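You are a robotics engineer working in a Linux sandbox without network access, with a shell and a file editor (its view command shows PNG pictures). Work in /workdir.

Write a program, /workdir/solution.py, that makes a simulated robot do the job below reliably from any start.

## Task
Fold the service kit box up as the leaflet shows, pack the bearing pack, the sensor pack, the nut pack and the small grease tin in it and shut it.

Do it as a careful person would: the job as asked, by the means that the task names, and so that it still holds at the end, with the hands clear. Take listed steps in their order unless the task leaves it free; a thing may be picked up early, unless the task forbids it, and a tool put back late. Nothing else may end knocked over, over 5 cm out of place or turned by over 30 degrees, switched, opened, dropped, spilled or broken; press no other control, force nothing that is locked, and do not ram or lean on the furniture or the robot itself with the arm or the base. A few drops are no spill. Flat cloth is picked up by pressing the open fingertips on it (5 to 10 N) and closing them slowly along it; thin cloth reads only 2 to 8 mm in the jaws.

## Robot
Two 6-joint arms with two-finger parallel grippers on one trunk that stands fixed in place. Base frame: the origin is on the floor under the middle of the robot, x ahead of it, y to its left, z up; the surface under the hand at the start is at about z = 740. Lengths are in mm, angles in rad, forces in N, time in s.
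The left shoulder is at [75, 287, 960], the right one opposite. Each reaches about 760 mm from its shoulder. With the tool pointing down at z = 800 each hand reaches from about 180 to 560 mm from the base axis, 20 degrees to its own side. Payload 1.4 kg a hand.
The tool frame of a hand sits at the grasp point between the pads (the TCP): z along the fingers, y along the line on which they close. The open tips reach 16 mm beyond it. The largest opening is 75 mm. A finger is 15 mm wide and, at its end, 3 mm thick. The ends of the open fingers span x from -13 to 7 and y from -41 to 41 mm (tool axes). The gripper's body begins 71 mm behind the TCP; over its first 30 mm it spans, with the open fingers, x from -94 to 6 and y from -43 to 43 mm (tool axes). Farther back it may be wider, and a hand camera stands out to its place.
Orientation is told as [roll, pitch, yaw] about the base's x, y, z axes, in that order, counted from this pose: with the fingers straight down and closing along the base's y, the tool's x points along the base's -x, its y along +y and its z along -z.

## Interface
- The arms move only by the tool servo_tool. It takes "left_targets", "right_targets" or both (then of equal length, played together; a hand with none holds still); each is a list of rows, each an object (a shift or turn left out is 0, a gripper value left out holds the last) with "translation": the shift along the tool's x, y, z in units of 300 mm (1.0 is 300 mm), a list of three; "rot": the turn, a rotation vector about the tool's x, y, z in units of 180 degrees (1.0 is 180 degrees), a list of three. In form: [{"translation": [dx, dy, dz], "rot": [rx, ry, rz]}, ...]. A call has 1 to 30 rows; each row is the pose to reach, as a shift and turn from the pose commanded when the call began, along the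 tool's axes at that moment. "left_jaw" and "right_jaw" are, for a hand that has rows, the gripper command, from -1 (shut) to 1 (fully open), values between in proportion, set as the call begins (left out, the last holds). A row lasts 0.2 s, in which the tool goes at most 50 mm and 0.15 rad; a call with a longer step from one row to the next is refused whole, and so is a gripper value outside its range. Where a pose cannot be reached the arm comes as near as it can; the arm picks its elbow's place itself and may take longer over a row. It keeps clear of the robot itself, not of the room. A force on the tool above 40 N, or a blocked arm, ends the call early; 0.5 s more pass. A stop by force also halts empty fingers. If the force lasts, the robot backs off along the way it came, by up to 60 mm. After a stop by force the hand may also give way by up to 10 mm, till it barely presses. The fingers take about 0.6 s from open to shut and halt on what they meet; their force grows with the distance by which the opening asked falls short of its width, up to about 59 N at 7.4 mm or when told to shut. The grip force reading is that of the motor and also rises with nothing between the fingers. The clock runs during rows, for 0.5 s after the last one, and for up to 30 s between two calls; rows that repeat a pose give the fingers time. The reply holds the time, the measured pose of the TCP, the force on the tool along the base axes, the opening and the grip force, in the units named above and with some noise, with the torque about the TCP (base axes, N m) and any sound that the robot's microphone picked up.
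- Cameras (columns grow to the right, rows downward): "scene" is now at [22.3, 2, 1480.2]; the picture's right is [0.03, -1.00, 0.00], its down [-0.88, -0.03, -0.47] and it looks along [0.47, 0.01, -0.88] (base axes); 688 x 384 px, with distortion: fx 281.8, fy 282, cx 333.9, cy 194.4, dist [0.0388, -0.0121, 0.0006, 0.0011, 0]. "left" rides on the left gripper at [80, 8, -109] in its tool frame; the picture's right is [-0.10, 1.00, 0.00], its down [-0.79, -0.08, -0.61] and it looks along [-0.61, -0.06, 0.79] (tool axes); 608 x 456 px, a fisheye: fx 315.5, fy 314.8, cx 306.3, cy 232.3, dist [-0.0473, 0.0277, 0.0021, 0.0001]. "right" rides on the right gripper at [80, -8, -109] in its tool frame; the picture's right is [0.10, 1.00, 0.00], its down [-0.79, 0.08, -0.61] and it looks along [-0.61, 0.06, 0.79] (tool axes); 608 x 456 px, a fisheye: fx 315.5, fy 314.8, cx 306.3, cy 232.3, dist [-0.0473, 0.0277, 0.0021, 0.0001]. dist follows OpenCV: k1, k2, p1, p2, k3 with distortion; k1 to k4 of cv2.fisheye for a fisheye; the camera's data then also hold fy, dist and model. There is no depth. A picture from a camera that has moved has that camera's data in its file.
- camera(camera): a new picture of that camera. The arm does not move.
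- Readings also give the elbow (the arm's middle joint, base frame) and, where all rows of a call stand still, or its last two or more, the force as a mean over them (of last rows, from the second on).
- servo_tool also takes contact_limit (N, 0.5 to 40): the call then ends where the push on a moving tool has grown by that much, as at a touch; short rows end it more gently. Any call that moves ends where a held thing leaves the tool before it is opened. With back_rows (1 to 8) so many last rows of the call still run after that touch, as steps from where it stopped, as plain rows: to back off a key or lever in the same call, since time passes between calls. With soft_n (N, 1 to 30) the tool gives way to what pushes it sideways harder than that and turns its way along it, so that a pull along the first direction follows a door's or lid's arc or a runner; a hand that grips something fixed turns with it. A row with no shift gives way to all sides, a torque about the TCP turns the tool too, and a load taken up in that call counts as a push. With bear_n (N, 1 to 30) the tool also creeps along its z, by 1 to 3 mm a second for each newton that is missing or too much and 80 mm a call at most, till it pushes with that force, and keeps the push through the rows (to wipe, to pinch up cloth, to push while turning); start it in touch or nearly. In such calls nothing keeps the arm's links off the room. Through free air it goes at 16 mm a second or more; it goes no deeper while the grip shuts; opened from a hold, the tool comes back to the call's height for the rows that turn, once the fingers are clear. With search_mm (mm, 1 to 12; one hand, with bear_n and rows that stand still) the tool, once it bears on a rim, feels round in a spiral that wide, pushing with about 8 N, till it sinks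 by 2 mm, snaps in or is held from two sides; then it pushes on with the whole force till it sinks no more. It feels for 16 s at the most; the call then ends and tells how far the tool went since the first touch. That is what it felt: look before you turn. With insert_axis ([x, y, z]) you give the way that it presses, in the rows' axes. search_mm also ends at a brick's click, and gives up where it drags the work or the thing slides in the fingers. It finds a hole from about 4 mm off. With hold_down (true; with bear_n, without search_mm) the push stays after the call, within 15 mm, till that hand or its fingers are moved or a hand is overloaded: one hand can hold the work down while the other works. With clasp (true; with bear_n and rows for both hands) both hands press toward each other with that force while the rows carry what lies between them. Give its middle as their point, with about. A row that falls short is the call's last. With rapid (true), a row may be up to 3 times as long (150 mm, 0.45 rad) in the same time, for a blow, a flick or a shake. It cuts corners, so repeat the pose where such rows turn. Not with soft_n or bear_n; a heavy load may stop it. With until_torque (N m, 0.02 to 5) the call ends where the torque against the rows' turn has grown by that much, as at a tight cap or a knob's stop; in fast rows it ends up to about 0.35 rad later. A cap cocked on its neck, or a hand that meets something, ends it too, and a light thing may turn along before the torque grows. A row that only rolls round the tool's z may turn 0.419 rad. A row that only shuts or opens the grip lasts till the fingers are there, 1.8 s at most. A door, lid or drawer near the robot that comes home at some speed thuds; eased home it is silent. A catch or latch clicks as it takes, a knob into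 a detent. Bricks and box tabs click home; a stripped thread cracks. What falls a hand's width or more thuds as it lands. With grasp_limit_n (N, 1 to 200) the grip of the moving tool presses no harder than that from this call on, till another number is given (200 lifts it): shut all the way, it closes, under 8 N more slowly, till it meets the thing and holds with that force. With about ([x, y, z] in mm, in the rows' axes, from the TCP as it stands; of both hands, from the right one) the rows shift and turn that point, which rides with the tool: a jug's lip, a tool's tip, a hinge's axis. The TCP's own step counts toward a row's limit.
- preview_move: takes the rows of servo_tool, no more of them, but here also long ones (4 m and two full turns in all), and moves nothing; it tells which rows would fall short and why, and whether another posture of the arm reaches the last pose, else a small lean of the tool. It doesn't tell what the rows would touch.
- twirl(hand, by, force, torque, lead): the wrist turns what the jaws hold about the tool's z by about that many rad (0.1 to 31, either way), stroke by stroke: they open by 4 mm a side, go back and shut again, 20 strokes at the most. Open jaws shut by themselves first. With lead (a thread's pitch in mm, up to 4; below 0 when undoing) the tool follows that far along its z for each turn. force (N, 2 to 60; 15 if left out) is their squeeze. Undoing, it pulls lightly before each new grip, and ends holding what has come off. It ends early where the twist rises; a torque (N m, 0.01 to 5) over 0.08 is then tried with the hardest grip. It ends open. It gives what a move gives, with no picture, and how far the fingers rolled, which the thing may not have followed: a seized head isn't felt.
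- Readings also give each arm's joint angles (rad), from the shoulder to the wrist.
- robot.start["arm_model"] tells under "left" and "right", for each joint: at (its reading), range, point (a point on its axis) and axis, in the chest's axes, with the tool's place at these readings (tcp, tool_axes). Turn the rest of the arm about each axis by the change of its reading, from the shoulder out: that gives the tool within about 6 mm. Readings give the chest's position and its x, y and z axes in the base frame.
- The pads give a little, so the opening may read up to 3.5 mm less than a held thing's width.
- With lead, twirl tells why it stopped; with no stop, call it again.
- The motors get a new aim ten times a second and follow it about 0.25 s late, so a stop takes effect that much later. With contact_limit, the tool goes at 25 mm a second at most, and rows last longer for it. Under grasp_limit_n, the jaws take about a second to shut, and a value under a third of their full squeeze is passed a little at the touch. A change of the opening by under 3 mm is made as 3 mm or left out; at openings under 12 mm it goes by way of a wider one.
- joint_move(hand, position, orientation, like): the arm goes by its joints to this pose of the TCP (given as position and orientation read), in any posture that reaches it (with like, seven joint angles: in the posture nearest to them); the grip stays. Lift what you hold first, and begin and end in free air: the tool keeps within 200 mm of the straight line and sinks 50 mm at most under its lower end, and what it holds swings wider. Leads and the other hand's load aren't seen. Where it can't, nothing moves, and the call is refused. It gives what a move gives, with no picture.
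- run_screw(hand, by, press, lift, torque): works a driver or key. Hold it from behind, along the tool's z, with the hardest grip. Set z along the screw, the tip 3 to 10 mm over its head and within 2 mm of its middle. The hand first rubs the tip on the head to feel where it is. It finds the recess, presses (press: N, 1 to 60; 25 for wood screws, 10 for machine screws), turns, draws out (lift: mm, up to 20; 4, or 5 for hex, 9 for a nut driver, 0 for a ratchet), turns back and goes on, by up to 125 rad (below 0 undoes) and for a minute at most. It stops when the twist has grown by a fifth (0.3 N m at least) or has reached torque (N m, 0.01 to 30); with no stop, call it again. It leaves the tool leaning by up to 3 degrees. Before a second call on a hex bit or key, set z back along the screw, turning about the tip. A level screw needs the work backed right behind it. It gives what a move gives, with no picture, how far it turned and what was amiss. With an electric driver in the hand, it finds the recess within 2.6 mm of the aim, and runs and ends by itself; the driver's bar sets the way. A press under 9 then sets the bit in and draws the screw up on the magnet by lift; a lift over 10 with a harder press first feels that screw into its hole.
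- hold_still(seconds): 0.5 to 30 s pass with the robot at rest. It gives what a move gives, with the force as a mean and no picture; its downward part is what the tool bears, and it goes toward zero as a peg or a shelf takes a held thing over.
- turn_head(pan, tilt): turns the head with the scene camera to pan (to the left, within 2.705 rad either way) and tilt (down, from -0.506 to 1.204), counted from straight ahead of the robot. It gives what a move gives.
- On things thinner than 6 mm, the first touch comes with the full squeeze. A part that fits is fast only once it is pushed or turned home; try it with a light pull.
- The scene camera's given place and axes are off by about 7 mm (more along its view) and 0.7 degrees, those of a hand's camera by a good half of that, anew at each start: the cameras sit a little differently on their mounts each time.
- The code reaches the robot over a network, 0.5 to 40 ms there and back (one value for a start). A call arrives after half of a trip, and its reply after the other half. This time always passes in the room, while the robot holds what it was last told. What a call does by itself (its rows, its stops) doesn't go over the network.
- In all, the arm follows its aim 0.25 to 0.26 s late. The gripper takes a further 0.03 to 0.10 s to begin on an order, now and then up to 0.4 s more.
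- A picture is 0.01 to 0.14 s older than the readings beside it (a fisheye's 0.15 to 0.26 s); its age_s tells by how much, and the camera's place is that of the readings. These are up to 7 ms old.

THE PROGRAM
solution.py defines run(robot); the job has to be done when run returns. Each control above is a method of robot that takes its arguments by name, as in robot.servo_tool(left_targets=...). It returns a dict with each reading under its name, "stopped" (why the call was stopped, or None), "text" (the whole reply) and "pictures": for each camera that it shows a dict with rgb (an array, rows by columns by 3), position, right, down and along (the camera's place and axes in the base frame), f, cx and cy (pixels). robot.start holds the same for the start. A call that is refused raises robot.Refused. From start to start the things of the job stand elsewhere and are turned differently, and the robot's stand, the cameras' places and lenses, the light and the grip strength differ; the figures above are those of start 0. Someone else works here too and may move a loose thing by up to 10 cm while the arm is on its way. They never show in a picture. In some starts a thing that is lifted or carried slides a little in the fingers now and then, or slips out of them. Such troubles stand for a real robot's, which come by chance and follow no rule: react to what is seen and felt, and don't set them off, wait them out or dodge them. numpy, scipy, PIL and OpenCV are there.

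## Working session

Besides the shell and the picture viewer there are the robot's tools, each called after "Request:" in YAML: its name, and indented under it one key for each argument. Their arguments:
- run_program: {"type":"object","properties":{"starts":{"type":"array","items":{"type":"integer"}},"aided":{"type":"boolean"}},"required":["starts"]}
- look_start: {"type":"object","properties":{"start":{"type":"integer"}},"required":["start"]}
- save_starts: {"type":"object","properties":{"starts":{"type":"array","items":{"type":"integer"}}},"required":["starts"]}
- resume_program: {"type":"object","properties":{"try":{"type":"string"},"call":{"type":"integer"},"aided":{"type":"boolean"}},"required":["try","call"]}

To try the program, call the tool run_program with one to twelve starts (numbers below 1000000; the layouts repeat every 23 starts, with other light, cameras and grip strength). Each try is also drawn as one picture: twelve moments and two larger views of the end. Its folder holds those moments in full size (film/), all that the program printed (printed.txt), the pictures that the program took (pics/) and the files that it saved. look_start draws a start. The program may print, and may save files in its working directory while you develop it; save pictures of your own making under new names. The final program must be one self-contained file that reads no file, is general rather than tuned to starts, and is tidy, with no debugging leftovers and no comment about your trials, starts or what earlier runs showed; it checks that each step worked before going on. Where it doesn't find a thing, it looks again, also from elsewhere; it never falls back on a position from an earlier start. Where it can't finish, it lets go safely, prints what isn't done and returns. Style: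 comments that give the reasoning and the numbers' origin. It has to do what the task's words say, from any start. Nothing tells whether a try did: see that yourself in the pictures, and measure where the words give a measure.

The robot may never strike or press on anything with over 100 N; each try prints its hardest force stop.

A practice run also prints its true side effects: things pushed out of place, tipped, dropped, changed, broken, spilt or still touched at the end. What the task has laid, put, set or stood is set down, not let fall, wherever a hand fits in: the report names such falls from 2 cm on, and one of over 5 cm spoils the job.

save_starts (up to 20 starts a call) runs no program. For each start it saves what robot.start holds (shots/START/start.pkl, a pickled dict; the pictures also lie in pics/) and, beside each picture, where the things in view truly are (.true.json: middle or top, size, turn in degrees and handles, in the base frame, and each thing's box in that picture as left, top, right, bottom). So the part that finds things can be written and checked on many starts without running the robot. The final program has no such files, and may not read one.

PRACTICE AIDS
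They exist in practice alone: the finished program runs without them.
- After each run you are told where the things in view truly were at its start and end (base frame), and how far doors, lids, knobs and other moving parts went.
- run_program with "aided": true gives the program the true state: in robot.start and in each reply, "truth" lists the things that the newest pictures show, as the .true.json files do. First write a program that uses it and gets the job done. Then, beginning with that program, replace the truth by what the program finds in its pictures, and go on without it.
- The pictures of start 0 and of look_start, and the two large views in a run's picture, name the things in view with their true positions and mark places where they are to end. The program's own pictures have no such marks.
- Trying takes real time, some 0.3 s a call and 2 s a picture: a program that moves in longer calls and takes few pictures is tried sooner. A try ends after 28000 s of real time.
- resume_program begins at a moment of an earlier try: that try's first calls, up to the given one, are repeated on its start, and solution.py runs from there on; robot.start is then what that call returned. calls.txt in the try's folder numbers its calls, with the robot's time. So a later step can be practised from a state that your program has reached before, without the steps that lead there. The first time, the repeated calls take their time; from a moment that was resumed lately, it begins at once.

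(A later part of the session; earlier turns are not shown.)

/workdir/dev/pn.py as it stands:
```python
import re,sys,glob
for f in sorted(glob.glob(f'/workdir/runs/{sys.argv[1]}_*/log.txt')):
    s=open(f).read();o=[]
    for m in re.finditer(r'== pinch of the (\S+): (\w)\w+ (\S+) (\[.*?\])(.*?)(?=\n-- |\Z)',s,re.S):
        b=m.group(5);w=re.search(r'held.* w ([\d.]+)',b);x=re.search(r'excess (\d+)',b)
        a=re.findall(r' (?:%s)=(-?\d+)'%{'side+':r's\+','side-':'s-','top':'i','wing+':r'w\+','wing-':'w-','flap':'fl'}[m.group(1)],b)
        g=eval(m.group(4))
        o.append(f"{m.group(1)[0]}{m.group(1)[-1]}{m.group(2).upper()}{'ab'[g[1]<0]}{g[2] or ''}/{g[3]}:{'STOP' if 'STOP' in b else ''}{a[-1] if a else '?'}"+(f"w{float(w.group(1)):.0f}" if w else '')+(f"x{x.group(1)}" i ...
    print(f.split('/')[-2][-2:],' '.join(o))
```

Request:
run_program:
  starts: [35,36,37,38,39,40,41,42,43,44,45,27]
  aided: true

```text
start 35: the program ran to its end; ended at 1876 s after 882 calls; force stops 0; side effects: none; picture: runs/087_start35/film.png
truly, at the start (base frame, mm): service kit box middle [426.0, 207.0, 741.0], turned 10.0 degrees; bearing pack middle [314.0, -142.0, 749.0], turned -99.0 degrees; service kit box inside top [426.0, 208.0, 743.0], turned 10.0 degrees; sensor pack middle [428.0, -252.0, 749.0], turned -5.0 degrees; nut pack middle [494.0, -110.0, 749.0], turned 72.0 degrees; small grease tin middle [303.0, -262.0, 749.0], turned 134.0 degrees; service kit box left front ear middle [329.0, 85.0, 741.0], turned to -0.0 degrees (shut 90.0, open 0.0); service kit box left side middle [311.0, 186.0, 741.0], turned to 0.0 degrees (shut 90.0, open 0.0); service kit box front wall middle [444.0, 106.0, 741.0], turned to -0.0 degrees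 (shut 90.0, open 0.0); service kit box wall top middle [449.0, 77.0, 741.0], turned to -0.0 degrees (shut 90.0, open 0.0); service kit box inner wall middle [454.0, 49.0, 741.0], turned to -0.0 degrees (shut 90.0, open 0.0); service kit box left back ear middle [293.0, 286.0, 741.0], turned to 0.0 degrees (shut 90.0, open 0.0); service kit box back wall middle [408.0, 307.0, 741.0], turned to -0.0 degrees (shut 90.0, open 0.0); service kit box right front ear middle [559.0, 126.0, 741.0], turned to -0.0 degrees (shut 90.0, open 0.0); service kit box right side middle [541.0, 227.0, 741.0], turned to 0.0 degrees (shut 90.0, open 0.0); service kit box left lid wing middle [285.0, 387.0, 741.0], turned to 0.0 degrees (shut 90.0, open 0.0)
truly, at the end (base frame, mm): service kit box middle [399.0, 25.0, 741.0], turned 17.0 degrees; bearing pack middle [369.0, -6.0, 752.0], turned 107.0 degrees; service kit box inside top [399.0, 26.0, 743.0], turned 17.0 degrees; service kit box back wall middle [376.0, 99.0, 767.0], turned to 87.5 degrees (shut 90.0, open 0.0)
truly, parts that move: service kit box left front ear turns from 90 (shut) to 0 (open) degrees: -0 at the start, -16 to 149.1 on the way, 89.6 at the end; service kit box left side turns from 90 (shut) to 0 (open) degrees: 0 at the start, 0 to 143.5 on the way, 89.5 at the end; service kit box front wall turns from 90 (shut) to 0 (open) degrees: -0 at the start, -0.2 to 92.3 on the way, 89.6 at the end; service kit box wall top turns from 90 (shut) to 0 (open) degrees: -0 at the start, -0.1 to 79.8 on the way, 78 at the end; service kit box inner wall turns from 90 (shut) to 0 (open) degrees: -0 at the start, -0 to 122.4 on the way, 101 at the end; service kit box left back ear turns from 90 (shut) to 0 (open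) degrees: 0 at the start, -16.3 to 150.2 on the way, 89.4 at the end; service kit box back wall turns from 90 (shut) to 0 (open) degrees: -0 at the start, -1.1 to 90.5 on the way, 87.5 at the end; service kit box right front ear turns from 90 (shut) to 0 (open) degrees: -0 at the start, -1.9 to 141.3 on the way, 89.6 at the end
DONE
end call 882 1876s real 2610s cpu 466s

start 36: the program ran to its end; ended at 513 s after 253 calls; force stops 0; side effects: none; picture: runs/087_start36/film.png
truly, at the start (base frame, mm): service kit box middle [494.0, 169.0, 741.0], turned 6.0 degrees; bearing pack middle [600.0, -197.0, 749.0], turned 53.0 degrees; service kit box inside top [494.0, 170.0, 743.0], turned 6.0 degrees; sensor pack middle [499.0, -220.0, 749.0], turned -80.0 degrees; nut pack middle [595.0, -112.0, 749.0], turned 157.0 degrees; small grease tin middle [395.0, -93.0, 749.0], turned 143.0 degrees; service kit box left front ear middle [388.0, 54.0, 741.0], turned to -0.0 degrees (shut 90.0, open 0.0); service kit box left side middle [377.0, 156.0, 741.0], turned to 0.0 degrees (shut 90.0, open 0.0); service kit box left back ear middle [367.0, 257.0, 741.0], turned to 0.0 degrees (shut 90.0, open 0.0); service kit box inner wall middle [511.0, 10.0, 741.0], turned to -0.0 degrees (shut 90.0, open 0.0); service kit box wall top middle [508.0, 38.0, 741.0], turned to -0.0 degrees (shut 90.0, open 0.0); service kit box front wall middle [505.0, 67.0, 741.0], turned to -0.0 degrees (shut 90.0, open 0.0); service kit box back wall middle [483.0, 270.0, 741.0], turned to -0.0 degrees (shut 90.0, open 0.0); service kit box left lid wing middle [366.0, 358.0, 741.0], turned to 0.0 degrees (shut 90.0, open 0.0); service kit box right front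 ear middle [621.0, 79.0, 741.0], turned to -0.0 degrees (shut 90.0, open 0.0); service kit box lid middle [472.0, 367.0, 741.0], turned to 0.0 degrees (shut 90.0, open 0.0)
truly, at the end (base frame, mm): service kit box middle [495.0, 169.0, 742.0], turned 6.0 degrees; bearing pack middle [600.0, -197.0, 749.0], turned 53.0 degrees; service kit box inside top [495.0, 170.0, 743.0], turned 6.0 degrees; sensor pack middle [499.0, -220.0, 749.0], turned -80.0 degrees; nut pack middle [595.0, -112.0, 749.0], turned 157.0 degrees; small grease tin middle [395.0, -93.0, 749.0], turned 143.0 degrees; service kit box left side middle [379.0, 156.0, 742.0], turned to 0.0 degrees (shut 90.0, open 0.0); service kit box left front ear middle [390.0, 54.0, 742.0], turned to 0.1 degrees (shut 90.0, open 0.0); service kit box front wall middle [507.0, 67.0, 742.0], turned to 0.0 degrees (shut 90.0, open 0.0); service kit box wall top middle [510.0, 38.0, 742.0], turned to -0.0 degrees (shut 90.0, open 0.0); service kit box left back ear middle [368.0, 257.0, 742.0], turned to 0.0 degrees (shut 90.0, open 0.0); service kit box inner wall middle [513.0, 10.0, 742.0], turned to -0.0 degrees (shut 90.0, open 0.0); service kit box back wall middle [484.0, 270.0, 742.0], turned to 0.0 degrees (shut 90.0, open 0.0); service kit box right side middle [612.0, 182.0, 742.0], turned to -0.0 degrees (shut 90.0, open 0.0); service kit box right front ear middle [623.0, 80.0, 742.0], turned to 0.0 degrees (shut 90.0, open 0.0); service kit box left lid wing middle [367.0, 358.0, 742.0], turned to 0.0 degrees (shut 90.0, open 0.0)
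truly, parts that move: service kit box left front ear turns from 90 (shut) to 0 (open) degrees: -0 at the start, -0 to 0.1 on the way, 0.1 at the end; service kit box left side turns from 90 (shut) to 0 (open) degrees: 0 at the start, 0 to 0.1 on the way, 0 at the end; service kit box left back ear turns from 90 (shut) to 0 (open) degrees: 0 at the start, 0 to 0 on the way, 0 at the end; service kit box inner wall turns from 90 (shut) to 0 (open) degrees: -0 at the start, -0 to -0 on the way, -0 at the end; service kit box wall top turns from 90 (shut) to 0 (open) degrees: -0 at the start, -0 to -0 on the way, -0 at the end; service kit box front wall turns from 90 (shut) to 0 (open) degrees: -0 at the start, -0 to -0 on the way, 0 at the end; service kit box back wall turns from 90 (shut) to 0 (open) degrees: -0 at the start, -0 to -0 on the way, 0 at the end; service kit box left lid wing turns from 90 (shut) to 0 (open) degrees: 0 at the start, 0 to 0 on the way, 0 at the end
FAILED Defeat('the pinch of the side- has not worked') 
end call 253 513s real 474s cpu 31s

start 37: the program ran to its end; ended at 1605 s after 831 calls; force stops 0; side effects: none; picture: runs/087_start37/film.png
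truly, at the start (base frame, mm): service kit box middle [474.0, 154.0, 741.0], turned 19.0 degrees; bearing pack middle [577.0, -271.0, 749.0], turned 104.0 degrees; service kit box inside top [474.0, 156.0, 743.0], turned 19.0 degrees; sensor pack middle [519.0, -126.0, 749.0], turned -30.0 degrees; nut pack middle [617.0, -90.0, 749.0], turned -51.0 degrees; small grease tin middle [349.0, -180.0, 749.0], turned -100.0 degrees; service kit box left side middle [364.0, 116.0, 741.0], turned to 0.0 degrees (shut 90.0, open 0.0); service kit box left back ear middle [331.0, 212.0, 741.0], turned to 0.0 degrees (shut 90.0, open 0.0); service kit box left front ear middle [397.0, 19.0, 741.0], turned to -0.0 degrees (shut 90.0, open 0.0); service kit box left lid wing middle [308.0, 311.0, 741.0], turned to 0.0 degrees (shut 90.0, open 0.0); service kit box back wall middle [441.0, 251.0, 741.0], turned to -0.0 degrees (shut 90.0, open 0.0); service kit box front wall middle [508.0, 57.0, 741.0], turned to -0.0 degrees (shut 90.0, open 0.0); service kit box wall top middle [517.0, 30.0, 741.0], turned to -0.0 degrees (shut 90.0, open 0.0); service kit box inner wall middle [527.0, 3.0, 741.0], turned to -0.0 degrees (shut 90.0, open 0.0); service kit box lid middle [409.0, 342.0, 741.0], turned to 0.0 degrees (shut 90.0, open 0.0); service kit box right side middle [585.0, 192.0, 741.0], turned to 0.0 degrees (shut 90.0, open 0.0)
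truly, at the end (base frame, mm): service kit box middle [408.0, 19.0, 741.0], turned 18.0 degrees; service kit box inside top [407.0, 20.0, 743.0], turned 18.0 degrees; small grease tin middle [374.0, -16.0, 752.0], turned 45.0 degrees; service kit box back wall middle [384.0, 92.0, 767.0], turned to 87.5 degrees (shut 90.0, open 0.0)
truly, parts that move: service kit box left side turns from 90 (shut) to 0 (open) degrees: 0 at the start, 0 to 146.2 on the way, 89.6 at the end; service kit box left back ear turns from 90 (shut) to 0 (open) degrees: 0 at the start, -23 to 149.9 on the way, 89.4 at the end; service kit box left front ear turns from 90 (shut) to 0 (open) degrees: -0 at the start, -22.7 to 149.9 on the way, 89.6 at the end; service kit box left lid wing turns from 90 (shut) to 0 (open) degrees: 0 at the start, 0 to 153.9 on the way, 91.2 at the end; service kit box back wall turns from 90 (shut) to 0 (open) degrees: -0 at the start, -0.7 to 90.5 on the way, 87.5 at the end; service kit box front wall turns from 90 (shut) to 0 (open) degrees: -0 at the start, -0.1 to 90.6 on the way, 89.6 at the end; service kit box wall top turns from 90 (shut) to 0 (open) degrees: -0 at the start, -0.2 to 79.5 on the way, 77.8 at the end; service kit box inner wall turns from 90 (shut) to 0 (open) degrees: -0 at the start, -0 to 122.3 on the way, 101.2 at the end
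DONE
end call 831 1605s real 1952s cpu 140s

start 38: the program ran to its end; ended at 1761 s after 896 calls; force stops 0; side effects: none; picture: runs/087_start38/film.png
truly, at the start (base frame, mm): service kit box middle [555.0, 146.0, 741.0], turned 37.0 degrees; bearing pack middle [614.0, -122.0, 749.0], turned 105.0 degrees; service kit box inside top [554.0, 147.0, 743.0], turned 37.0 degrees; sensor pack middle [524.0, -108.0, 749.0], turned 12.0 degrees; nut pack middle [429.0, -121.0, 749.0], turned 7.0 degrees; small grease tin middle [369.0, -261.0, 749.0], turned -106.0 degrees; service kit box left back ear middle [400.0, 156.0, 741.0], turned to 0.0 degrees (shut 90.0, open 0.0); service kit box left side middle [461.0, 75.0, 741.0], turned to 0.0 degrees (shut 90.0, open 0.0); service kit box left lid wing middle [347.0, 243.0, 741.0], turned to 0.0 degrees (shut 90.0, open 0.0); service kit box back wall middle [493.0, 227.0, 741.0], turned to -0.0 degrees (shut 90.0, open 0.0); service kit box left front ear middle [524.0, -7.0, 741.0], turned to -0.0 degrees (shut 90.0, open 0.0); service kit box lid middle [434.0, 304.0, 741.0], turned to 0.0 degrees (shut 90.0, open 0.0); service kit box lid flap middle [378.0, 378.0, 741.0], turned to 0.0 degrees (shut 90.0, open 0.0); service kit box front wall middle [617.0, 64.0, 741.0], turned to -0.0 degrees (shut 90.0, open 0.0); service kit box wall top middle [634.0, 41.0, 741.0], turned to -0.0 degrees (shut 90.0, open 0.0); service kit box right back ear middle [586.0, 298.0, 741.0], turned to 0.0 degrees (shut 90.0, open 0.0)
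truly, at the end (base frame, mm): service kit box middle [401.0, 23.0, 741.0], turned 9.0 degrees; bearing pack middle [358.0, -9.0, 752.0], turned 100.0 degrees; service kit box inside top [401.0, 25.0, 743.0], turned 9.0 degrees; service kit box back wall middle [389.0, 100.0, 767.0], turned to 87.5 degrees (shut 90.0, open 0.0); service kit box left back ear middle [327.0, 85.0, 767.0], turned to 89.4 degrees (shut 90.0, open 0.0)
truly, parts that move: service kit box left back ear turns from 90 (shut) to 0 (open) degrees: 0 at the start, -10.5 to 150.2 on the way, 89.4 at the end; service kit box left side turns from 90 (shut) to 0 (open) degrees: 0 at the start, 0 to 141.1 on the way, 89.5 at the end; service kit box left lid wing turns from 90 (shut) to 0 (open) degrees: 0 at the start, 0 to 154.8 on the way, 92 at the end; service kit box back wall turns from 90 (shut) to 0 (open) degrees: -0 at the start, -1.1 to 90.5 on the way, 87.5 at the end; service kit box left front ear turns from 90 (shut) to 0 (open) degrees: -0 at the start, -10.3 to 149.7 on the way, 89.6 at the end; service kit box lid turns from 90 (shut) to 0 (open) degrees: 0 at the start, -7 to 92.6 on the way, 92.5 at the end; service kit box lid flap turns from 90 (shut) to 0 (open) degrees: 0 at the start, 0 to 120.2 on the way, 87.2 at the end; service kit box front wall turns from 90 (shut) to 0 (open) degrees: -0 at the start, -0.5 to 91.3 on the way, 89.5 at the end
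DONE
end call 896 1761s real 2203s cpu 239s

start 39: the program ran to its end; ended at 1953 s after 955 calls; force stops 0; side effects: none; picture: runs/087_start39/film.png
truly, at the start (base frame, mm): service kit box middle [425.0, 211.0, 741.0], turned -14.0 degrees; bearing pack middle [505.0, -7.0, 749.0], turned -131.0 degrees; service kit box inside top [426.0, 213.0, 743.0], turned -14.0 degrees; sensor pack middle [410.0, -41.0, 749.0], turned 94.0 degrees; nut pack middle [402.0, -110.0, 749.0], turned -57.0 degrees; small grease tin middle [707.0, -69.0, 749.0], turned 0.0 degrees; service kit box left side middle [311.0, 239.0, 741.0], turned to -0.0 degrees (shut 90.0, open 0.0); service kit box left front ear middle [287.0, 139.0, 741.0], turned to -0.0 degrees (shut 90.0, open 0.0); service kit box front wall middle [401.0, 112.0, 741.0], turned to -0.0 degrees (shut 90.0, open 0.0); service kit box left back ear middle [335.0, 338.0, 741.0], turned to 0.0 degrees (shut 90.0, open 0.0); service kit box wall top middle [394.0, 84.0, 741.0], turned to -0.0 degrees (shut 90.0, open 0.0); service kit box back wall middle [449.0, 311.0, 741.0], turned to -0.0 degrees (shut 90.0, open 0.0); service kit box inner wall middle [388.0, 56.0, 741.0], turned to -0.0 degrees (shut 90.0, open 0.0); service kit box right side middle [539.0, 184.0, 741.0], turned to 0.0 degrees (shut 90.0, open 0.0); service kit box right front ear middle [515.0, 84.0, 741.0], turned to -0.0 degrees (shut 90.0, open 0.0); service kit box left lid wing middle [369.0, 433.0, 741.0], turned to 0.0 degrees (shut 90.0, open 0.0)
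truly, at the end (base frame, mm): service kit box middle [401.0, -38.0, 741.0], turned -10.0 degrees; bearing pack middle [426.0, -70.0, 752.0], turned -115.0 degrees; service kit box inside top [401.0, -36.0, 743.0], turned -10.0 degrees; sensor pack middle [394.0, -222.0, 749.0], turned 180.0 degrees; nut pack middle [368.0, 0.0, 752.0], turned 79.0 degrees; small grease tin middle [440.0, -17.0, 752.0], turned 69.0 degrees; service kit box wall top middle [387.0, -110.0, 793.0], turned to 78.3 degrees (shut 90.0, open 0.0); service kit box front wall middle [387.0, -113.0, 767.0], turned to 89.6 degrees (shut 90.0, open 0.0); service kit box inner wall middle [388.0, -107.0, 769.0], turned to 100.8 degrees (shut 90.0, open 0.0); service kit box left front ear middle [326.0, -99.0, 767.0], turned to 89.6 degrees (shut 90.0, open 0.0); service kit box right side middle [491.0, -55.0, 767.0], turned to 88.8 degrees (shut 90.0, open 0.0); service kit box left side middle [310.0, -21.0, 767.0], turned to 89.5 degrees (shut 90.0, open 0.0); service kit box right back ear middle [477.0, 24.0, 768.0], turned to 87.2 degrees (shut 90.0, open 0.0); service kit box left back ear middle [352.0, 47.0, 767.0], turned to 87.6 degrees (shut 90.0, open 0.0); service kit box back wall middle [419.0, 61.0, 751.0], turned to 21.8 degrees (shut 90.0, open 0.0); service kit box lid flap middle [447.0, 216.0, 831.0], turned to 69.9 degrees (shut 90.0, open 0.0)
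truly, parts that move: service kit box left side turns from 90 (shut) to 0 (open) degrees: -0 at the start, -0 to 145.2 on the way, 89.5 at the end; service kit box left front ear turns from 90 (shut) to 0 (open) degrees: -0 at the start, -25 to 149.8 on the way, 89.6 at the end; service kit box front wall turns from 90 (shut) to 0 (open) degrees: -0 at the start, -0.1 to 91.2 on the way, 89.6 at the end; service kit box left back ear turns from 90 (shut) to 0 (open) degrees: 0 at the start, -25 to 149.9 on the way, 87.6 at the end; service kit box wall top turns from 90 (shut) to 0 (open) degrees: -0 at the start, -0.2 to 81.5 on the way, 78.3 at the end; service kit box back wall turns from 90 (shut) to 0 (open) degrees: -0 at the start, -1.2 to 62.4 on the way, 21.8 at the end; service kit box inner wall turns from 90 (shut) to 0 (open) degrees: -0 at the start, -0 to 123.6 on the way, 100.8 at the end; service kit box right side turns from 90 (shut) to 0 (open) degrees: 0 at the start, 0 to 132.4 on the way, 88.8 at the end
FAILED Defeat('the carrying of the sensor pack has not worked') 
end call 955 1953s real 2437s cpu 365s

start 40: the program ran to its end; ended at 1747 s after 915 calls; force stops 0; side effects: none; picture: runs/087_start40/film.png
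truly, at the start (base frame, mm): service kit box middle [366.0, 372.0, 741.0], turned 33.0 degrees; bearing pack middle [405.0, -175.0, 749.0], turned 107.0 degrees; service kit box inside top [365.0, 374.0, 743.0], turned 33.0 degrees; sensor pack middle [287.0, -4.0, 749.0], turned 92.0 degrees; nut pack middle [381.0, 75.0, 749.0], turned 109.0 degrees; small grease tin middle [296.0, -136.0, 749.0], turned 21.0 degrees; service kit box left side middle [268.0, 308.0, 741.0], turned to 0.0 degrees (shut 90.0, open 0.0); service kit box left front ear middle [325.0, 222.0, 741.0], turned to -0.0 degrees (shut 90.0, open 0.0); service kit box left back ear middle [212.0, 393.0, 741.0], turned to 0.0 degrees (shut 90.0, open 0.0); service kit box front wall middle [422.0, 287.0, 741.0], turned to -0.0 degrees (shut 90.0, open 0.0); service kit box wall top middle [438.0, 263.0, 741.0], turned to -0.0 degrees (shut 90.0, open 0.0); service kit box back wall middle [309.0, 458.0, 741.0], turned to -0.0 degrees (shut 90.0, open 0.0); service kit box inner wall middle [454.0, 239.0, 741.0], turned to -0.0 degrees (shut 90.0, open 0.0); service kit box left lid wing middle [165.0, 482.0, 741.0], turned to 0.0 degrees (shut 90.0, open 0.0); service kit box right side middle [463.0, 437.0, 741.0], turned to -0.0 degrees (shut 90.0, open 0.0); service kit box right front ear middle [520.0, 351.0, 741.0], turned to -0.0 degrees (shut 90.0, open 0.0)
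truly, at the end (base frame, mm): service kit box middle [404.0, 18.0, 741.0], turned 9.0 degrees; bearing pack middle [370.0, -11.0, 752.0], turned 99.0 degrees; service kit box inside top [404.0, 19.0, 743.0], turned 9.0 degrees; service kit box back wall middle [392.0, 95.0, 767.0], turned to 87.5 degrees (shut 90.0, open 0.0); service kit box left back ear middle [331.0, 81.0, 767.0], turned to 89.4 degrees (shut 90.0, open 0.0)
truly, parts that move: service kit box left side turns from 90 (shut) to 0 (open) degrees: 0 at the start, 0 to 141.3 on the way, 89.7 at the end; service kit box left front ear turns from 90 (shut) to 0 (open) degrees: -0 at the start, -10.7 to 149.4 on the way, 89.6 at the end; service kit box left back ear turns from 90 (shut) to 0 (open) degrees: 0 at the start, -11 to 149.9 on the way, 89.4 at the end; service kit box front wall turns from 90 (shut) to 0 (open) degrees: -0 at the start, -0.2 to 91.6 on the way, 89.5 at the end; service kit box wall top turns from 90 (shut) to 0 (open) degrees: -0 at the start, -0.2 to 82.3 on the way, 80.4 at the end; service kit box back wall turns from 90 (shut) to 0 (open) degrees: -0 at the start, -1.2 to 90.6 on the way, 87.5 at the end; service kit box inner wall turns from 90 (shut) to 0 (open) degrees: -0 at the start, -0 to 124.3 on the way, 98.7 at the end; service kit box left lid wing turns from 90 (shut) to 0 (open) degrees: 0 at the start, 0 to 155.2 on the way, 92 at the end
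DONE
end call 915 1747s real 2053s cpu 171s

start 41: the program ran to its end; ended at 1935 s after 1015 calls; force stops 1, the hardest at 40 N; side effects: none; picture: runs/087_start41/film.png
truly, at the start (base frame, mm): service kit box middle [402.0, 145.0, 741.0], turned -36.0 degrees; bearing pack middle [445.0, -81.0, 749.0], turned 31.0 degrees; service kit box inside top [403.0, 147.0, 743.0], turned -36.0 degrees; sensor pack middle [310.0, -74.0, 749.0], turned -89.0 degrees; nut pack middle [347.0, -147.0, 749.0], turned -134.0 degrees; small grease tin middle [538.0, -173.0, 749.0], turned 74.0 degrees; service kit box front wall middle [343.0, 62.0, 741.0], turned to -0.0 degrees (shut 90.0, open 0.0); service kit box left front ear middle [247.0, 130.0, 741.0], turned to -0.0 degrees (shut 90.0, open 0.0); service kit box wall top middle [326.0, 39.0, 741.0], turned to -0.0 degrees (shut 90.0, open 0.0); service kit box left side middle [307.0, 214.0, 741.0], turned to 0.0 degrees (shut 90.0, open 0.0); service kit box inner wall middle [309.0, 16.0, 741.0], turned to -0.0 degrees (shut 90.0, open 0.0); service kit box right front ear middle [438.0, -6.0, 741.0], turned to -0.0 degrees (shut 90.0, open 0.0); service kit box back wall middle [462.0, 228.0, 741.0], turned to -0.0 degrees (shut 90.0, open 0.0); service kit box left back ear middle [366.0, 296.0, 741.0], turned to 0.0 degrees (shut 90.0, open 0.0); service kit box right side middle [497.0, 77.0, 741.0], turned to 0.0 degrees (shut 90.0, open 0.0); service kit box right back ear middle [556.0, 160.0, 741.0], turned to 0.0 degrees (shut 90.0, open 0.0)
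truly, at the end (base frame, mm): service kit box middle [412.0, 34.0, 741.0], turned 20.0 degrees; bearing pack middle [382.0, -1.0, 752.0], turned -70.0 degrees; service kit box inside top [411.0, 36.0, 743.0], turned 20.0 degrees; service kit box back wall middle [385.0, 107.0, 767.0], turned to 87.5 degrees (shut 90.0, open 0.0)
truly, parts that move: service kit box front wall turns from 90 (shut) to 0 (open) degrees: -0 at the start, -0.1 to 90.7 on the way, 89.5 at the end; service kit box left front ear turns from 90 (shut) to 0 (open) degrees: -0 at the start, -27.8 to 149.6 on the way, 89.6 at the end; service kit box wall top turns from 90 (shut) to 0 (open) degrees: -0 at the start, -0.2 to 81.8 on the way, 79.9 at the end; service kit box left side turns from 90 (shut) to 0 (open) degrees: 0 at the start, 0 to 148 on the way, 89.7 at the end; service kit box inner wall turns from 90 (shut) to 0 (open) degrees: -0 at the start, -0 to 123.8 on the way, 99.2 at the end; service kit box right front ear turns from 90 (shut) to 0 (open) degrees: -0 at the start, -2.7 to 149.6 on the way, 89.6 at the end; service kit box back wall turns from 90 (shut) to 0 (open) degrees: -0 at the start, -1.1 to 90.6 on the way, 87.5 at the end; service kit box left back ear turns from 90 (shut) to 0 (open) degrees: 0 at the start, -27.8 to 149.8 on the way, 89.4 at the end
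DONE
end call 1015 1935s real 2321s cpu 196s

start 42: the program ran to its end; ended at 1982 s after 993 calls; force stops 0; side effects: none; picture: runs/087_start42/film.png
truly, at the start (base frame, mm): service kit box middle [447.0, 259.0, 741.0], turned 3.0 degrees; bearing pack middle [364.0, -80.0, 749.0], turned 26.0 degrees; service kit box inside top [447.0, 261.0, 743.0], turned 3.0 degrees; sensor pack middle [301.0, 28.0, 749.0], turned 9.0 degrees; nut pack middle [527.0, -42.0, 749.0], turned -133.0 degrees; small grease tin middle [389.0, -230.0, 749.0], turned 67.0 degrees; service kit box left side middle [330.0, 253.0, 741.0], turned to 0.0 degrees (shut 90.0, open 0.0); service kit box left back ear middle [325.0, 355.0, 741.0], turned to 0.0 degrees (shut 90.0, open 0.0); service kit box left front ear middle [335.0, 151.0, 741.0], turned to -0.0 degrees (shut 90.0, open 0.0); service kit box back wall middle [442.0, 361.0, 741.0], turned to -0.0 degrees (shut 90.0, open 0.0); service kit box front wall middle [452.0, 157.0, 741.0], turned to -0.0 degrees (shut 90.0, open 0.0); service kit box wall top middle [453.0, 128.0, 741.0], turned to -0.0 degrees (shut 90.0, open 0.0); service kit box left lid wing middle [331.0, 456.0, 741.0], turned to 0.0 degrees (shut 90.0, open 0.0); service kit box inner wall middle [454.0, 99.0, 741.0], turned to -0.0 degrees (shut 90.0, open 0.0); service kit box lid middle [437.0, 458.0, 741.0], turned to 0.0 degrees (shut 90.0, open 0.0); service kit box right side middle [564.0, 264.0, 741.0], turned to 0.0 degrees (shut 90.0, open 0.0)
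truly, at the end (base frame, mm): service kit box middle [402.0, -85.0, 741.0], turned -10.0 degrees; service kit box inside top [402.0, -84.0, 743.0], turned -10.0 degrees; service kit box wall top middle [390.0, -158.0, 793.0], turned to 78.1 degrees (shut 90.0, open 0.0); service kit box front wall middle [389.0, -161.0, 767.0], turned to 89.6 degrees (shut 90.0, open 0.0); service kit box left front ear middle [328.0, -147.0, 767.0], turned to 89.6 degrees (shut 90.0, open 0.0); service kit box inner wall middle [390.0, -154.0, 769.0], turned to 101.0 degrees (shut 90.0, open 0.0); service kit box lid flap middle [391.0, -150.0, 769.0], turned to 86.5 degrees (shut 90.0, open 0.0)
truly, parts that move: service kit box left side turns from 90 (shut) to 0 (open) degrees: 0 at the start, 0 to 144.1 on the way, 89.7 at the end; service kit box left back ear turns from 90 (shut) to 0 (open) degrees: 0 at the start, -17.9 to 149.9 on the way, 89.4 at the end; service kit box left front ear turns from 90 (shut) to 0 (open) degrees: -0 at the start, -17.6 to 149.7 on the way, 89.6 at the end; service kit box back wall turns from 90 (shut) to 0 (open) degrees: -0 at the start, -1.2 to 90.6 on the way, 87.6 at the end; service kit box front wall turns from 90 (shut) to 0 (open) degrees: -0 at the start, -0.2 to 91 on the way, 89.6 at the end; service kit box wall top turns from 90 (shut) to 0 (open) degrees: -0 at the start, -0 to 79.8 on the way, 78.1 at the end; service kit box left lid wing turns from 90 (shut) to 0 (open) degrees: 0 at the start, 0 to 152.8 on the way, 90.8 at the end; service kit box inner wall turns from 90 (shut) to 0 (open) degrees: -0 at the start, -0 to 121.8 on the way, 101 at the end
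DONE
end call 993 1982s real 2452s cpu 277s

start 43: the program ran to its end; ended at 1750 s after 893 calls; force stops 0; side effects: none; picture: runs/087_start43/film.png
truly, at the start (base frame, mm): service kit box middle [485.0, 268.0, 741.0], turned 32.0 degrees; bearing pack middle [404.0, -221.0, 749.0], turned 30.0 degrees; service kit box inside top [484.0, 269.0, 743.0], turned 32.0 degrees; sensor pack middle [617.0, -125.0, 749.0], turned 88.0 degrees; nut pack middle [374.0, 8.0, 749.0], turned 128.0 degrees; small grease tin middle [528.0, -126.0, 749.0], turned 60.0 degrees; service kit box left side middle [385.0, 206.0, 741.0], turned to 0.0 degrees (shut 90.0, open 0.0); service kit box left back ear middle [332.0, 293.0, 741.0], turned to 0.0 degrees (shut 90.0, open 0.0); service kit box left front ear middle [440.0, 119.0, 741.0], turned to -0.0 degrees (shut 90.0, open 0.0); service kit box left lid wing middle [288.0, 384.0, 741.0], turned to 0.0 degrees (shut 90.0, open 0.0); service kit box back wall middle [431.0, 355.0, 741.0], turned to -0.0 degrees (shut 90.0, open 0.0); service kit box front wall middle [539.0, 181.0, 741.0], turned to -0.0 degrees (shut 90.0, open 0.0); service kit box wall top middle [554.0, 157.0, 741.0], turned to -0.0 degrees (shut 90.0, open 0.0); service kit box lid middle [380.0, 437.0, 741.0], turned to -0.0 degrees (shut 90.0, open 0.0); service kit box inner wall middle [569.0, 132.0, 741.0], turned to -0.0 degrees (shut 90.0, open 0.0); service kit box right side middle [584.0, 330.0, 741.0], turned to -0.0 degrees (shut 90.0, open 0.0)
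truly, at the end (base frame, mm): service kit box middle [406.0, 10.0, 741.0], turned -9.0 degrees; service kit box inside top [406.0, 11.0, 743.0], turned -9.0 degrees; service kit box left back ear middle [355.0, 92.0, 767.0], turned to 89.5 degrees (shut 90.0, open 0.0)
truly, parts that move: service kit box left side turns from 90 (shut) to 0 (open) degrees: 0 at the start, 0 to 143.2 on the way, 89.7 at the end; service kit box left back ear turns from 90 (shut) to 0 (open) degrees: 0 at the start, -14.9 to 150.1 on the way, 89.5 at the end; service kit box left front ear turns from 90 (shut) to 0 (open) degrees: -0 at the start, -14.7 to 148.9 on the way, 89.6 at the end; service kit box left lid wing turns from 90 (shut) to 0 (open) degrees: 0 at the start, 0 to 156.3 on the way, 92.7 at the end; service kit box back wall turns from 90 (shut) to 0 (open) degrees: -0 at the start, -1.2 to 90.6 on the way, 87.6 at the end; service kit box front wall turns from 90 (shut) to 0 (open) degrees: -0 at the start, -3.5 to 92 on the way, 89.6 at the end; service kit box wall top turns from 90 (shut) to 0 (open) degrees: -0 at the start, -0.3 to 80.8 on the way, 79.1 at the end; service kit box lid turns from 90 (shut) to 0 (open) degrees: -0 at the start, -9.4 to 93.8 on the way, 93.8 at the end
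DONE
end call 893 1750s real 2246s cpu 229s

start 44: the program ran to its end; ended at 1653 s after 847 calls; force stops 1, the hardest at 40 N; side effects: none; picture: runs/087_start44/film.png
truly, at the start (base frame, mm): service kit box middle [475.0, 178.0, 741.0], turned 24.0 degrees; bearing pack middle [467.0, -138.0, 749.0], turned 98.0 degrees; service kit box inside top [474.0, 180.0, 743.0], turned 24.0 degrees; sensor pack middle [393.0, -57.0, 749.0], turned -172.0 degrees; nut pack middle [622.0, -143.0, 749.0], turned -45.0 degrees; small grease tin middle [400.0, -294.0, 749.0], turned -101.0 degrees; service kit box left side middle [368.0, 131.0, 741.0], turned to 0.0 degrees (shut 90.0, open 0.0); service kit box left front ear middle [410.0, 37.0, 741.0], turned to -0.0 degrees (shut 90.0, open 0.0); service kit box left back ear middle [327.0, 224.0, 741.0], turned to 0.0 degrees (shut 90.0, open 0.0); service kit box front wall middle [517.0, 85.0, 741.0], turned to -0.0 degrees (shut 90.0, open 0.0); service kit box wall top middle [528.0, 59.0, 741.0], turned to -0.0 degrees (shut 90.0, open 0.0); service kit box back wall middle [433.0, 272.0, 741.0], turned to -0.0 degrees (shut 90.0, open 0.0); service kit box inner wall middle [540.0, 33.0, 741.0], turned to -0.0 degrees (shut 90.0, open 0.0); service kit box left lid wing middle [295.0, 320.0, 741.0], turned to 0.0 degrees (shut 90.0, open 0.0); service kit box lid middle [394.0, 360.0, 741.0], turned to -0.0 degrees (shut 90.0, open 0.0); service kit box right side middle [582.0, 226.0, 741.0], turned to -0.0 degrees (shut 90.0, open 0.0)
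truly, at the end (base frame, mm): service kit box middle [392.0, -1.0, 741.0], turned -9.0 degrees; service kit box inside top [392.0, 1.0, 743.0], turned -9.0 degrees
truly, parts that move: service kit box left side turns from 90 (shut) to 0 (open) degrees: 0 at the start, 0 to 143.3 on the way, 89.7 at the end; service kit box left front ear turns from 90 (shut) to 0 (open) degrees: -0 at the start, -14.9 to 149.4 on the way, 89.6 at the end; service kit box left back ear turns from 90 (shut) to 0 (open) degrees: 0 at the start, -15.2 to 149.8 on the way, 89.5 at the end; service kit box front wall turns from 90 (shut) to 0 (open) degrees: -0 at the start, -0.1 to 91.6 on the way, 89.6 at the end; service kit box wall top turns from 90 (shut) to 0 (open) degrees: -0 at the start, -0.2 to 80 on the way, 78.2 at the end; service kit box back wall turns from 90 (shut) to 0 (open) degrees: -0 at the start, -2 to 90.6 on the way, 87.6 at the end; service kit box inner wall turns from 90 (shut) to 0 (open) degrees: -0 at the start, -0 to 123.8 on the way, 100.8 at the end; service kit box left lid wing turns from 90 (shut) to 0 (open) degrees: 0 at the start, 0 to 152.6 on the way, 90.7 at the end
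DONE
end call 847 1653s real 2016s cpu 191s

start 45: the program ran to its end; ended at 1613 s after 815 calls; force stops 1, the hardest at 40 N; side effects: none; picture: runs/087_start45/film.png
truly, at the start (base frame, mm): service kit box middle [494.0, 104.0, 741.0], turned 33.0 degrees; bearing pack middle [453.0, -120.0, 749.0], turned 98.0 degrees; service kit box inside top [493.0, 105.0, 743.0], turned 33.0 degrees; sensor pack middle [399.0, -337.0, 749.0], turned 35.0 degrees; nut pack middle [404.0, -210.0, 749.0], turned 90.0 degrees; small grease tin middle [276.0, -286.0, 749.0], turned -128.0 degrees; service kit box left back ear middle [341.0, 126.0, 741.0], turned to 0.0 degrees (shut 90.0, open 0.0); service kit box left side middle [396.0, 40.0, 741.0], turned to 0.0 degrees (shut 90.0, open 0.0); service kit box left lid wing middle [295.0, 216.0, 741.0], turned to 0.0 degrees (shut 90.0, open 0.0); service kit box back wall middle [438.0, 190.0, 741.0], turned to -0.0 degrees (shut 90.0, open 0.0); service kit box left front ear middle [452.0, -46.0, 741.0], turned to -0.0 degrees (shut 90.0, open 0.0); service kit box lid middle [386.0, 271.0, 741.0], turned to 0.0 degrees (shut 90.0, open 0.0); service kit box front wall middle [550.0, 18.0, 741.0], turned to -0.0 degrees (shut 90.0, open 0.0); service kit box wall top middle [566.0, -6.0, 741.0], turned to -0.0 degrees (shut 90.0, open 0.0); service kit box lid flap middle [335.0, 349.0, 741.0], turned to 0.0 degrees (shut 90.0, open 0.0); service kit box right back ear middle [537.0, 253.0, 741.0], turned to 0.0 degrees (shut 90.0, open 0.0)
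truly, at the end (base frame, mm): service kit box middle [399.0, 21.0, 741.0], turned 9.0 degrees; bearing pack middle [362.0, -7.0, 752.0], turned -81.0 degrees; service kit box inside top [399.0, 23.0, 743.0], turned 9.0 degrees; service kit box back wall middle [387.0, 98.0, 767.0], turned to 87.5 degrees (shut 90.0, open 0.0)
truly, parts that move: service kit box left back ear turns from 90 (shut) to 0 (open) degrees: 0 at the start, -21.7 to 150.1 on the way, 89.4 at the end; service kit box left side turns from 90 (shut) to 0 (open) degrees: 0 at the start, 0 to 145.7 on the way, 89.7 at the end; service kit box left lid wing turns from 90 (shut) to 0 (open) degrees: 0 at the start, 0 to 156.8 on the way, 93.1 at the end; service kit box back wall turns from 90 (shut) to 0 (open) degrees: -0 at the start, -1.1 to 90.6 on the way, 87.5 at the end; service kit box left front ear turns from 90 (shut) to 0 (open) degrees: -0 at the start, -21.4 to 149.3 on the way, 89.6 at the end; service kit box lid turns from 90 (shut) to 0 (open) degrees: 0 at the start, -11.7 to 92.1 on the way, 91.9 at the end; service kit box front wall turns from 90 (shut) to 0 (open) degrees: -0 at the start, -0.1 to 90.6 on the way, 89.6 at the end; service kit box wall top turns from 90 (shut) to 0 (open) degrees: -0 at the start, -0.1 to 80.2 on the way, 78.7 at the end
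DONE
end call 815 1613s real 2207s cpu 293s

start 27: the program ran to its end; ended at 1644 s after 813 calls; force stops 0; side effects: none; picture: runs/087_start27/film.png
truly, at the start (base frame, mm): service kit box middle [428.0, 188.0, 741.0], turned 13.0 degrees; bearing pack middle [408.0, -57.0, 749.0], turned 118.0 degrees; service kit box inside top [428.0, 190.0, 743.0], turned 13.0 degrees; sensor pack middle [380.0, -208.0, 749.0], turned -178.0 degrees; nut pack middle [541.0, -155.0, 749.0], turned -47.0 degrees; small grease tin middle [259.0, 4.0, 749.0], turned -108.0 degrees; service kit box left side middle [314.0, 162.0, 741.0], turned to 0.0 degrees (shut 90.0, open 0.0); service kit box left front ear middle [337.0, 62.0, 741.0], turned to -0.0 degrees (shut 90.0, open 0.0); service kit box inner wall middle [463.0, 32.0, 741.0], turned to -0.0 degrees (shut 90.0, open 0.0); service kit box left back ear middle [292.0, 261.0, 741.0], turned to 0.0 degrees (shut 90.0, open 0.0); service kit box wall top middle [457.0, 60.0, 741.0], turned to -0.0 degrees (shut 90.0, open 0.0); service kit box front wall middle [451.0, 88.0, 741.0], turned to -0.0 degrees (shut 90.0, open 0.0); service kit box back wall middle [406.0, 288.0, 741.0], turned to -0.0 degrees (shut 90.0, open 0.0); service kit box left lid wing middle [280.0, 362.0, 741.0], turned to 0.0 degrees (shut 90.0, open 0.0); service kit box right front ear middle [565.0, 114.0, 741.0], turned to -0.0 degrees (shut 90.0, open 0.0); service kit box right side middle [543.0, 214.0, 741.0], turned to 0.0 degrees (shut 90.0, open 0.0)
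truly, at the end (base frame, mm): service kit box middle [400.0, 22.0, 741.0], turned 18.0 degrees; service kit box inside top [400.0, 24.0, 743.0], turned 18.0 degrees; service kit box back wall middle [376.0, 96.0, 767.0], turned to 87.5 degrees (shut 90.0, open 0.0)
truly, parts that move: service kit box left side turns from 90 (shut) to 0 (open) degrees: 0 at the start, 0 to 143 on the way, 89.6 at the end; service kit box left front ear turns from 90 (shut) to 0 (open) degrees: -0 at the start, -14.3 to 149.9 on the way, 89.6 at the end; service kit box inner wall turns from 90 (shut) to 0 (open) degrees: -0 at the start, -0 to 124.9 on the way, 101.1 at the end; service kit box left back ear turns from 90 (shut) to 0 (open) degrees: 0 at the start, -14.5 to 149.8 on the way, 89.4 at the end; service kit box wall top turns from 90 (shut) to 0 (open) degrees: -0 at the start, -0.1 to 79.7 on the way, 77.9 at the end; service kit box front wall turns from 90 (shut) to 0 (open) degrees: -0 at the start, -0.1 to 91.4 on the way, 89.6 at the end; service kit box back wall turns from 90 (shut) to 0 (open) degrees: -0 at the start, -1.2 to 90.6 on the way, 87.5 at the end; service kit box left lid wing turns from 90 (shut) to 0 (open) degrees: 0 at the start, 0 to 153.5 on the way, 91.1 at the end
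DONE
end call 813 1644s real 2013s cpu 210s
```

```bash
cd /workdir; python3 dev/sm.py 087; python3 dev/pn.py 087; head -30 runs/087_start36/log.txt | cut -c1-150
```

```text
087_start27 Ps+ Ps+ Ps- Ps- Ss- Ss+ Tbe- Pt Tbe+ cbe csm <it is not held> csm D Tfe- D Tfe+ Sf Riw Pfl Pw- Pw- D Sw- D Pw+ Sw+ Lb Bfl cnu cbe csm cse SHUTl LOST | DONE
087_start35 Ps- Ps- Ss- Ps+ Ss+ Pt Tbe- Tbe+ cbe cnu D Tfe- D Tfe+ Sf Riw Pfl Pw+ Pw- Pw- Sw- Sw- Sw- Sw- D Sw+ Lb Bfl cnu cbe LOST csm cse SHUTl | DONE
087_start36 Ps- Ps- Ps- Ps- Ps- Ps- Ps- Ps- Ps- Ps- Ps- Ps- Ps- | FAILED Defeat('the pinch of the side- has not worked') 
087_start37 Ps- Ps- Ss- csm LOST cse D Ps+ Ps+ Ss+ Pt Tfe- Tbe+ Pt D Tbe- Tfe+ Sf Riw Pfl Pw- Pfl Pw- Sw- Pw+ D Sw+ Lb Bfl cnu cbe LOST csm cse SHUTl LOST | DONE
087_start38 Ps- Ps- Ss- cnu cse D Ps+ Ss+ Pt Tfe- Pt Tbe+ D Tbe- Tfe+ Sf Riw Pfl Pw+ Pw- Sw- Sw- Sw- D Sw+ Lb D Bfl cnu LOST cbe csm cse SHUTl | DONE
087_start39 Ps+ Ps- Ps- Ss- Ss+ Pt Tbe- Tbe+ cnu <STOP left the tool> <it is not held> cnu cse cbe D Tfe- D Tfe+ Sf Riw Pfl Pw+ Pw- Pw- Sw- Sw- D Sw+ Lb D Bfl cnu cbe LOST rsm csm D D cse cse cse cse cse cse cse cse cse | FAILED Defeat('the carrying of the sensor pack has not worke
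087_start40 Ps+ Ss+ Ps- Ss- Pt Tbe+ cbe csm cse <it is not held> cse cnu D Tfe- D Tbe- Tfe+ Sf Riw Pfl Pw- Pw- Sw- Sw- Sw- D Pw+ Sw+ Lb D Bfl cnu cbe csm cse SHUTl | DONE
087_start41 Ps+ Ss+ Ps- Ps- Ss- Tbe- Pt Pt <STOP 40 N> <the hand was stopped> Pt cnu cbe cse D Tfe- Tbe+ D Tfe+ Sf Riw Pfl Pw- Pw- D Sw- Sw- Sw- Sw- Sw- D Pw+ Sw+ Lb <STOP > <the hand was stopped> Bfl cnu cbe csm cse SHUTl | DONE
087_start42 Ps+ Ps+ Ps- Ps- Ss- Ss+ Pt Tbe- Tbe+ cbe cnu cse D Tfe- D Tfe+ Sf Riw Pfl Pw+ Pw- Sw- Sw- Sw- Sw- Sw- Sw+ Sw+ Lb Bfl cnu cbe csm D cse SHUTl | DONE
087_start43 Ps- Ps- Ss- Ps+ Ps+ Ps+ Ss+ Tbe- Tbe+ csm cnu D Pt Tfe- D < the right arm's reach> D < the right arm's reach> D < the right arm's reach> D < the right arm's reach> D < the right arm's reach> D < the right arm's reach> D < the right arm's reach> D < the right arm's reach> D < the right arm's reach> D < the right arm's reach> D < the right arm's reach> D Tfe+ Sf Riw Pfl Pw+ Pw- Sw- Sw- Sw- <STOP > Sw+ Lb Bfl cnu LOST cbe csm LOST cse SHUTl | DONE
087_start44 Ps- <STOP 40 N> <the hand was stopped> Ps- Ss- cbe cse D Ps+ Ss+ Pt Tfe- Tbe+ D Tbe- Tfe+ Sf D Riw Pfl Pw+ LOST Pw- Pw- Sw- Pfl Sw+ Lb Bfl cnu cnu cbe csm cse SHUTl | DONE
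087_start45 Ps- Ss- cbe D Ps+ Ss+ Pt Pt Tfe- Tbe+ D Tbe- Tfe+ Sf Riw Pfl Pw+ Pw- Sw- Sw- D Sw+ Lb D Bfl cnu cbe csm <STOP 40 N> <it is not held> csm cse SHUTl | DONE
27 s+Lb/38:17w47 s+La-15/38:32w45x1 s-Lb/33:15w46x5 s-Lb/28:24w46x7 tpLb/38:22w53 fpLa/38:22w39 w-Lb/28:14w40x2 w-Lb/28:24w39x5 w+La/38:20w39x3
35 s-Lb/33:14w47x7 s-Lb/28:23w46x6 s+Lb/38:20w47x2 tpLb/38:21w52x1 fpLa/38:21w39x0 w+La/38:20w39x0 w-Lb/28:15w40x5 w-La/23:22w36x3
36 s-Lb-15/23:0w0 s-Lb-30/33:1w0x1 s-Lb-30/33:0w0x0 s-Lb/23:0w0x0 s-Lb-30/33:1w0x1 s-Lb-30/33:1w0x2 s-Lb-15/23:0w1 s-Lb-30/33:0w0 s-Lb/23:-0w0x1 s-Lb-15/28:0w0 s-Lb-30/33:0w0x0 s-Lb-15/23:0w0x2 s-Lb-30/33:?
37 s-Lb/28:14w50x2 s-Lb/23:20w47x2 s+La/38:14w47 s+La/33:27w46 tpRb/33:18w58x2 tpRb-15/38:30w48x1 fpLa/38:17w39 w-Lb/28:14w40x3 fpLa/38:33w37 w-Lb/23:21w39x3 w+La/38:19w39
38 s-Lb-15/33:15w48 s-Lb-15/33:27w46x0 s+La/38:17w48 tpRb/28:19w58 tpRb-15/38:32w42x2 fpLa/38:19w39 w+Lb/38:20w39x0 w-Lb/33:17w40x3
39 s+La/38:20w46x2 s-Lb/33:9w0x4 s-Lb/33:24w47x3 tpLb/38:14w54 fpLa/38:21w40 w+La/38:20w39x0 w-La/33:8w0x2 w-La/33:21w39x3
40 s+La/38:20w48x0 s-Lb/38:19w47x6 tpLb/38:19w53x1 fpLa/38:23w42 w-Lb/28:14w40x5 w-Lb/23:17w39x4 w+La/38:21w40x0
41 s+La/38:17w47 s-Lb/28:14w48x6 s-Lb/33:28w44x7 tpLb/33:9w53 tpLb/23:STOP12x0 tpLb/28:17w46 fpLa/38:21w40x0 w-Lb/28:13w40x4 w-Lb/23:18w39x5 w+La/38:21w40
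42 s+La/38:16w47 s+Lb/38:38w44 s-Lb/33:17w46x3 s-La/28:25w46x2 tpLb/38:21w53 fpLa/38:20w39x2 w+Lb/38:21w38x0 w-La/33:17w40
43 s-Lb-15/33:13w47x1 s-Lb/23:19w47x0 s+Lb/38:5w0 s+Lb/38:9w0 s+Lb/38:26w46x4 tpRb-15/38:22w50 fpLa/38:21w39x0 w+La/38:20w39x1 w-Lb/33:18w40x2
44 s-Lb-15/33:STOP8x3 s-Lb/28:20w47x3 s+La/38:19w48 tpRb/38:17w52 fpLa/38:19w39 w+Lb/38:21w39 w-La/33:16w39x4 w-Lb/28:20w38x2 fpLa/38:36w38x0
45 s-Lb-15/38:19w47 s+La/38:20w47x0 tpRb/28:15w61x0 tpRb/28:18w50x3 fpLa/38:20w39 w+La/38:21w39x0 w-Lb/33:17w39x2
-- advance call 15 31s real 27s box [500.5 166.3   6. ]
== pinch of the side-: left -20 [43, -1, -15, 23] None call 15
held 69s call 31  | l [-61.4 -39.8  -8. ] want [-86.5 -43.2   1.5] F [-1.5  0.6 21.5] w 0.0 29.9
  #8 l 74s 29/29 d[-0.4 -0.9  0.1] e[6 -2 0] s-=2?(0)
  #9 s 74s 105/105 e[7 -3 -0] s-=0(0)
-- advance call 35 74s real 66s box [500.8 166.3   5.9]
== pinch of the side-: left -24 [43, -1, -30, 33] None call 35
excess 1
held 110s call 51  | l [-64.8 -39.3 -12.3] want [-86.5 -43.2   1.5] F [ 0.2 -1.  20.3] w 0.0 43.0
  #11 l 115s 29/29 d[ 0.1 -0.5 -0.1] e[7 -2 0] s-=2?(0)
  #12 s 115s 114/115 e[7 -3 -0] s-=1(0)
-- advance call 55 115s real 105s box [500.7 166.2   6. ]
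== pinch of the side-: left -23 [43, -1, -30, 33] None call 55
excess 0
held 152s call 72  | l [-66.4 -40.7 -12.6] want [-86.5 -43.2   1.5] F [ 0.6 -0.7 20.5] w 0.0 42.0
  #14 l 157s 30/30 d[ 0.2 -0.4 -0.1] e[7 -3 0] s-=2?(0)
  #15 s 157s 115/116 e[7 -3 0] s-=0(0)
-- advance call 76 157s real 146s box [501.  166.2   6. ]
== pinch of the side-: left -25 [43, -1, 0, 23] None call 76
excess 0
held 189s call 90  | l [-60.5 -43.3  -7.6] want [-86.5 -43.2   1.5] F [-1.4  1.  22.2] w 0.0 4.1
  #17 l 194s 27/27 d[ 0.8 -1.2  0.3] e[7 -2 0] s-=1?(0)
  #18 s 194s 97/97 e[7 -2 0] s-=0(0)
-- advance call 94 194s real 180s box [501.3 166.6   6. ]
== pinch of the side-: left -19 [43, -1, -30, 33] None call 94
excess 1
held 229s call 108  | l [-64.2 -40.5 -11.4] want [-86.5 -43.2   1.5] F [ 1.3 -1.3 20.6] w 0.0 0.2
  #20 l 233s 30/30 d[ 0.3  0.3 -0.6] e[6 -3 -0] s-=2?(0)
  #21 s 233s 116/117 e[6 -3 0] s-=1(0)
-- advance call 112 233s real 215s box [501.5 166.4   6. ]
```

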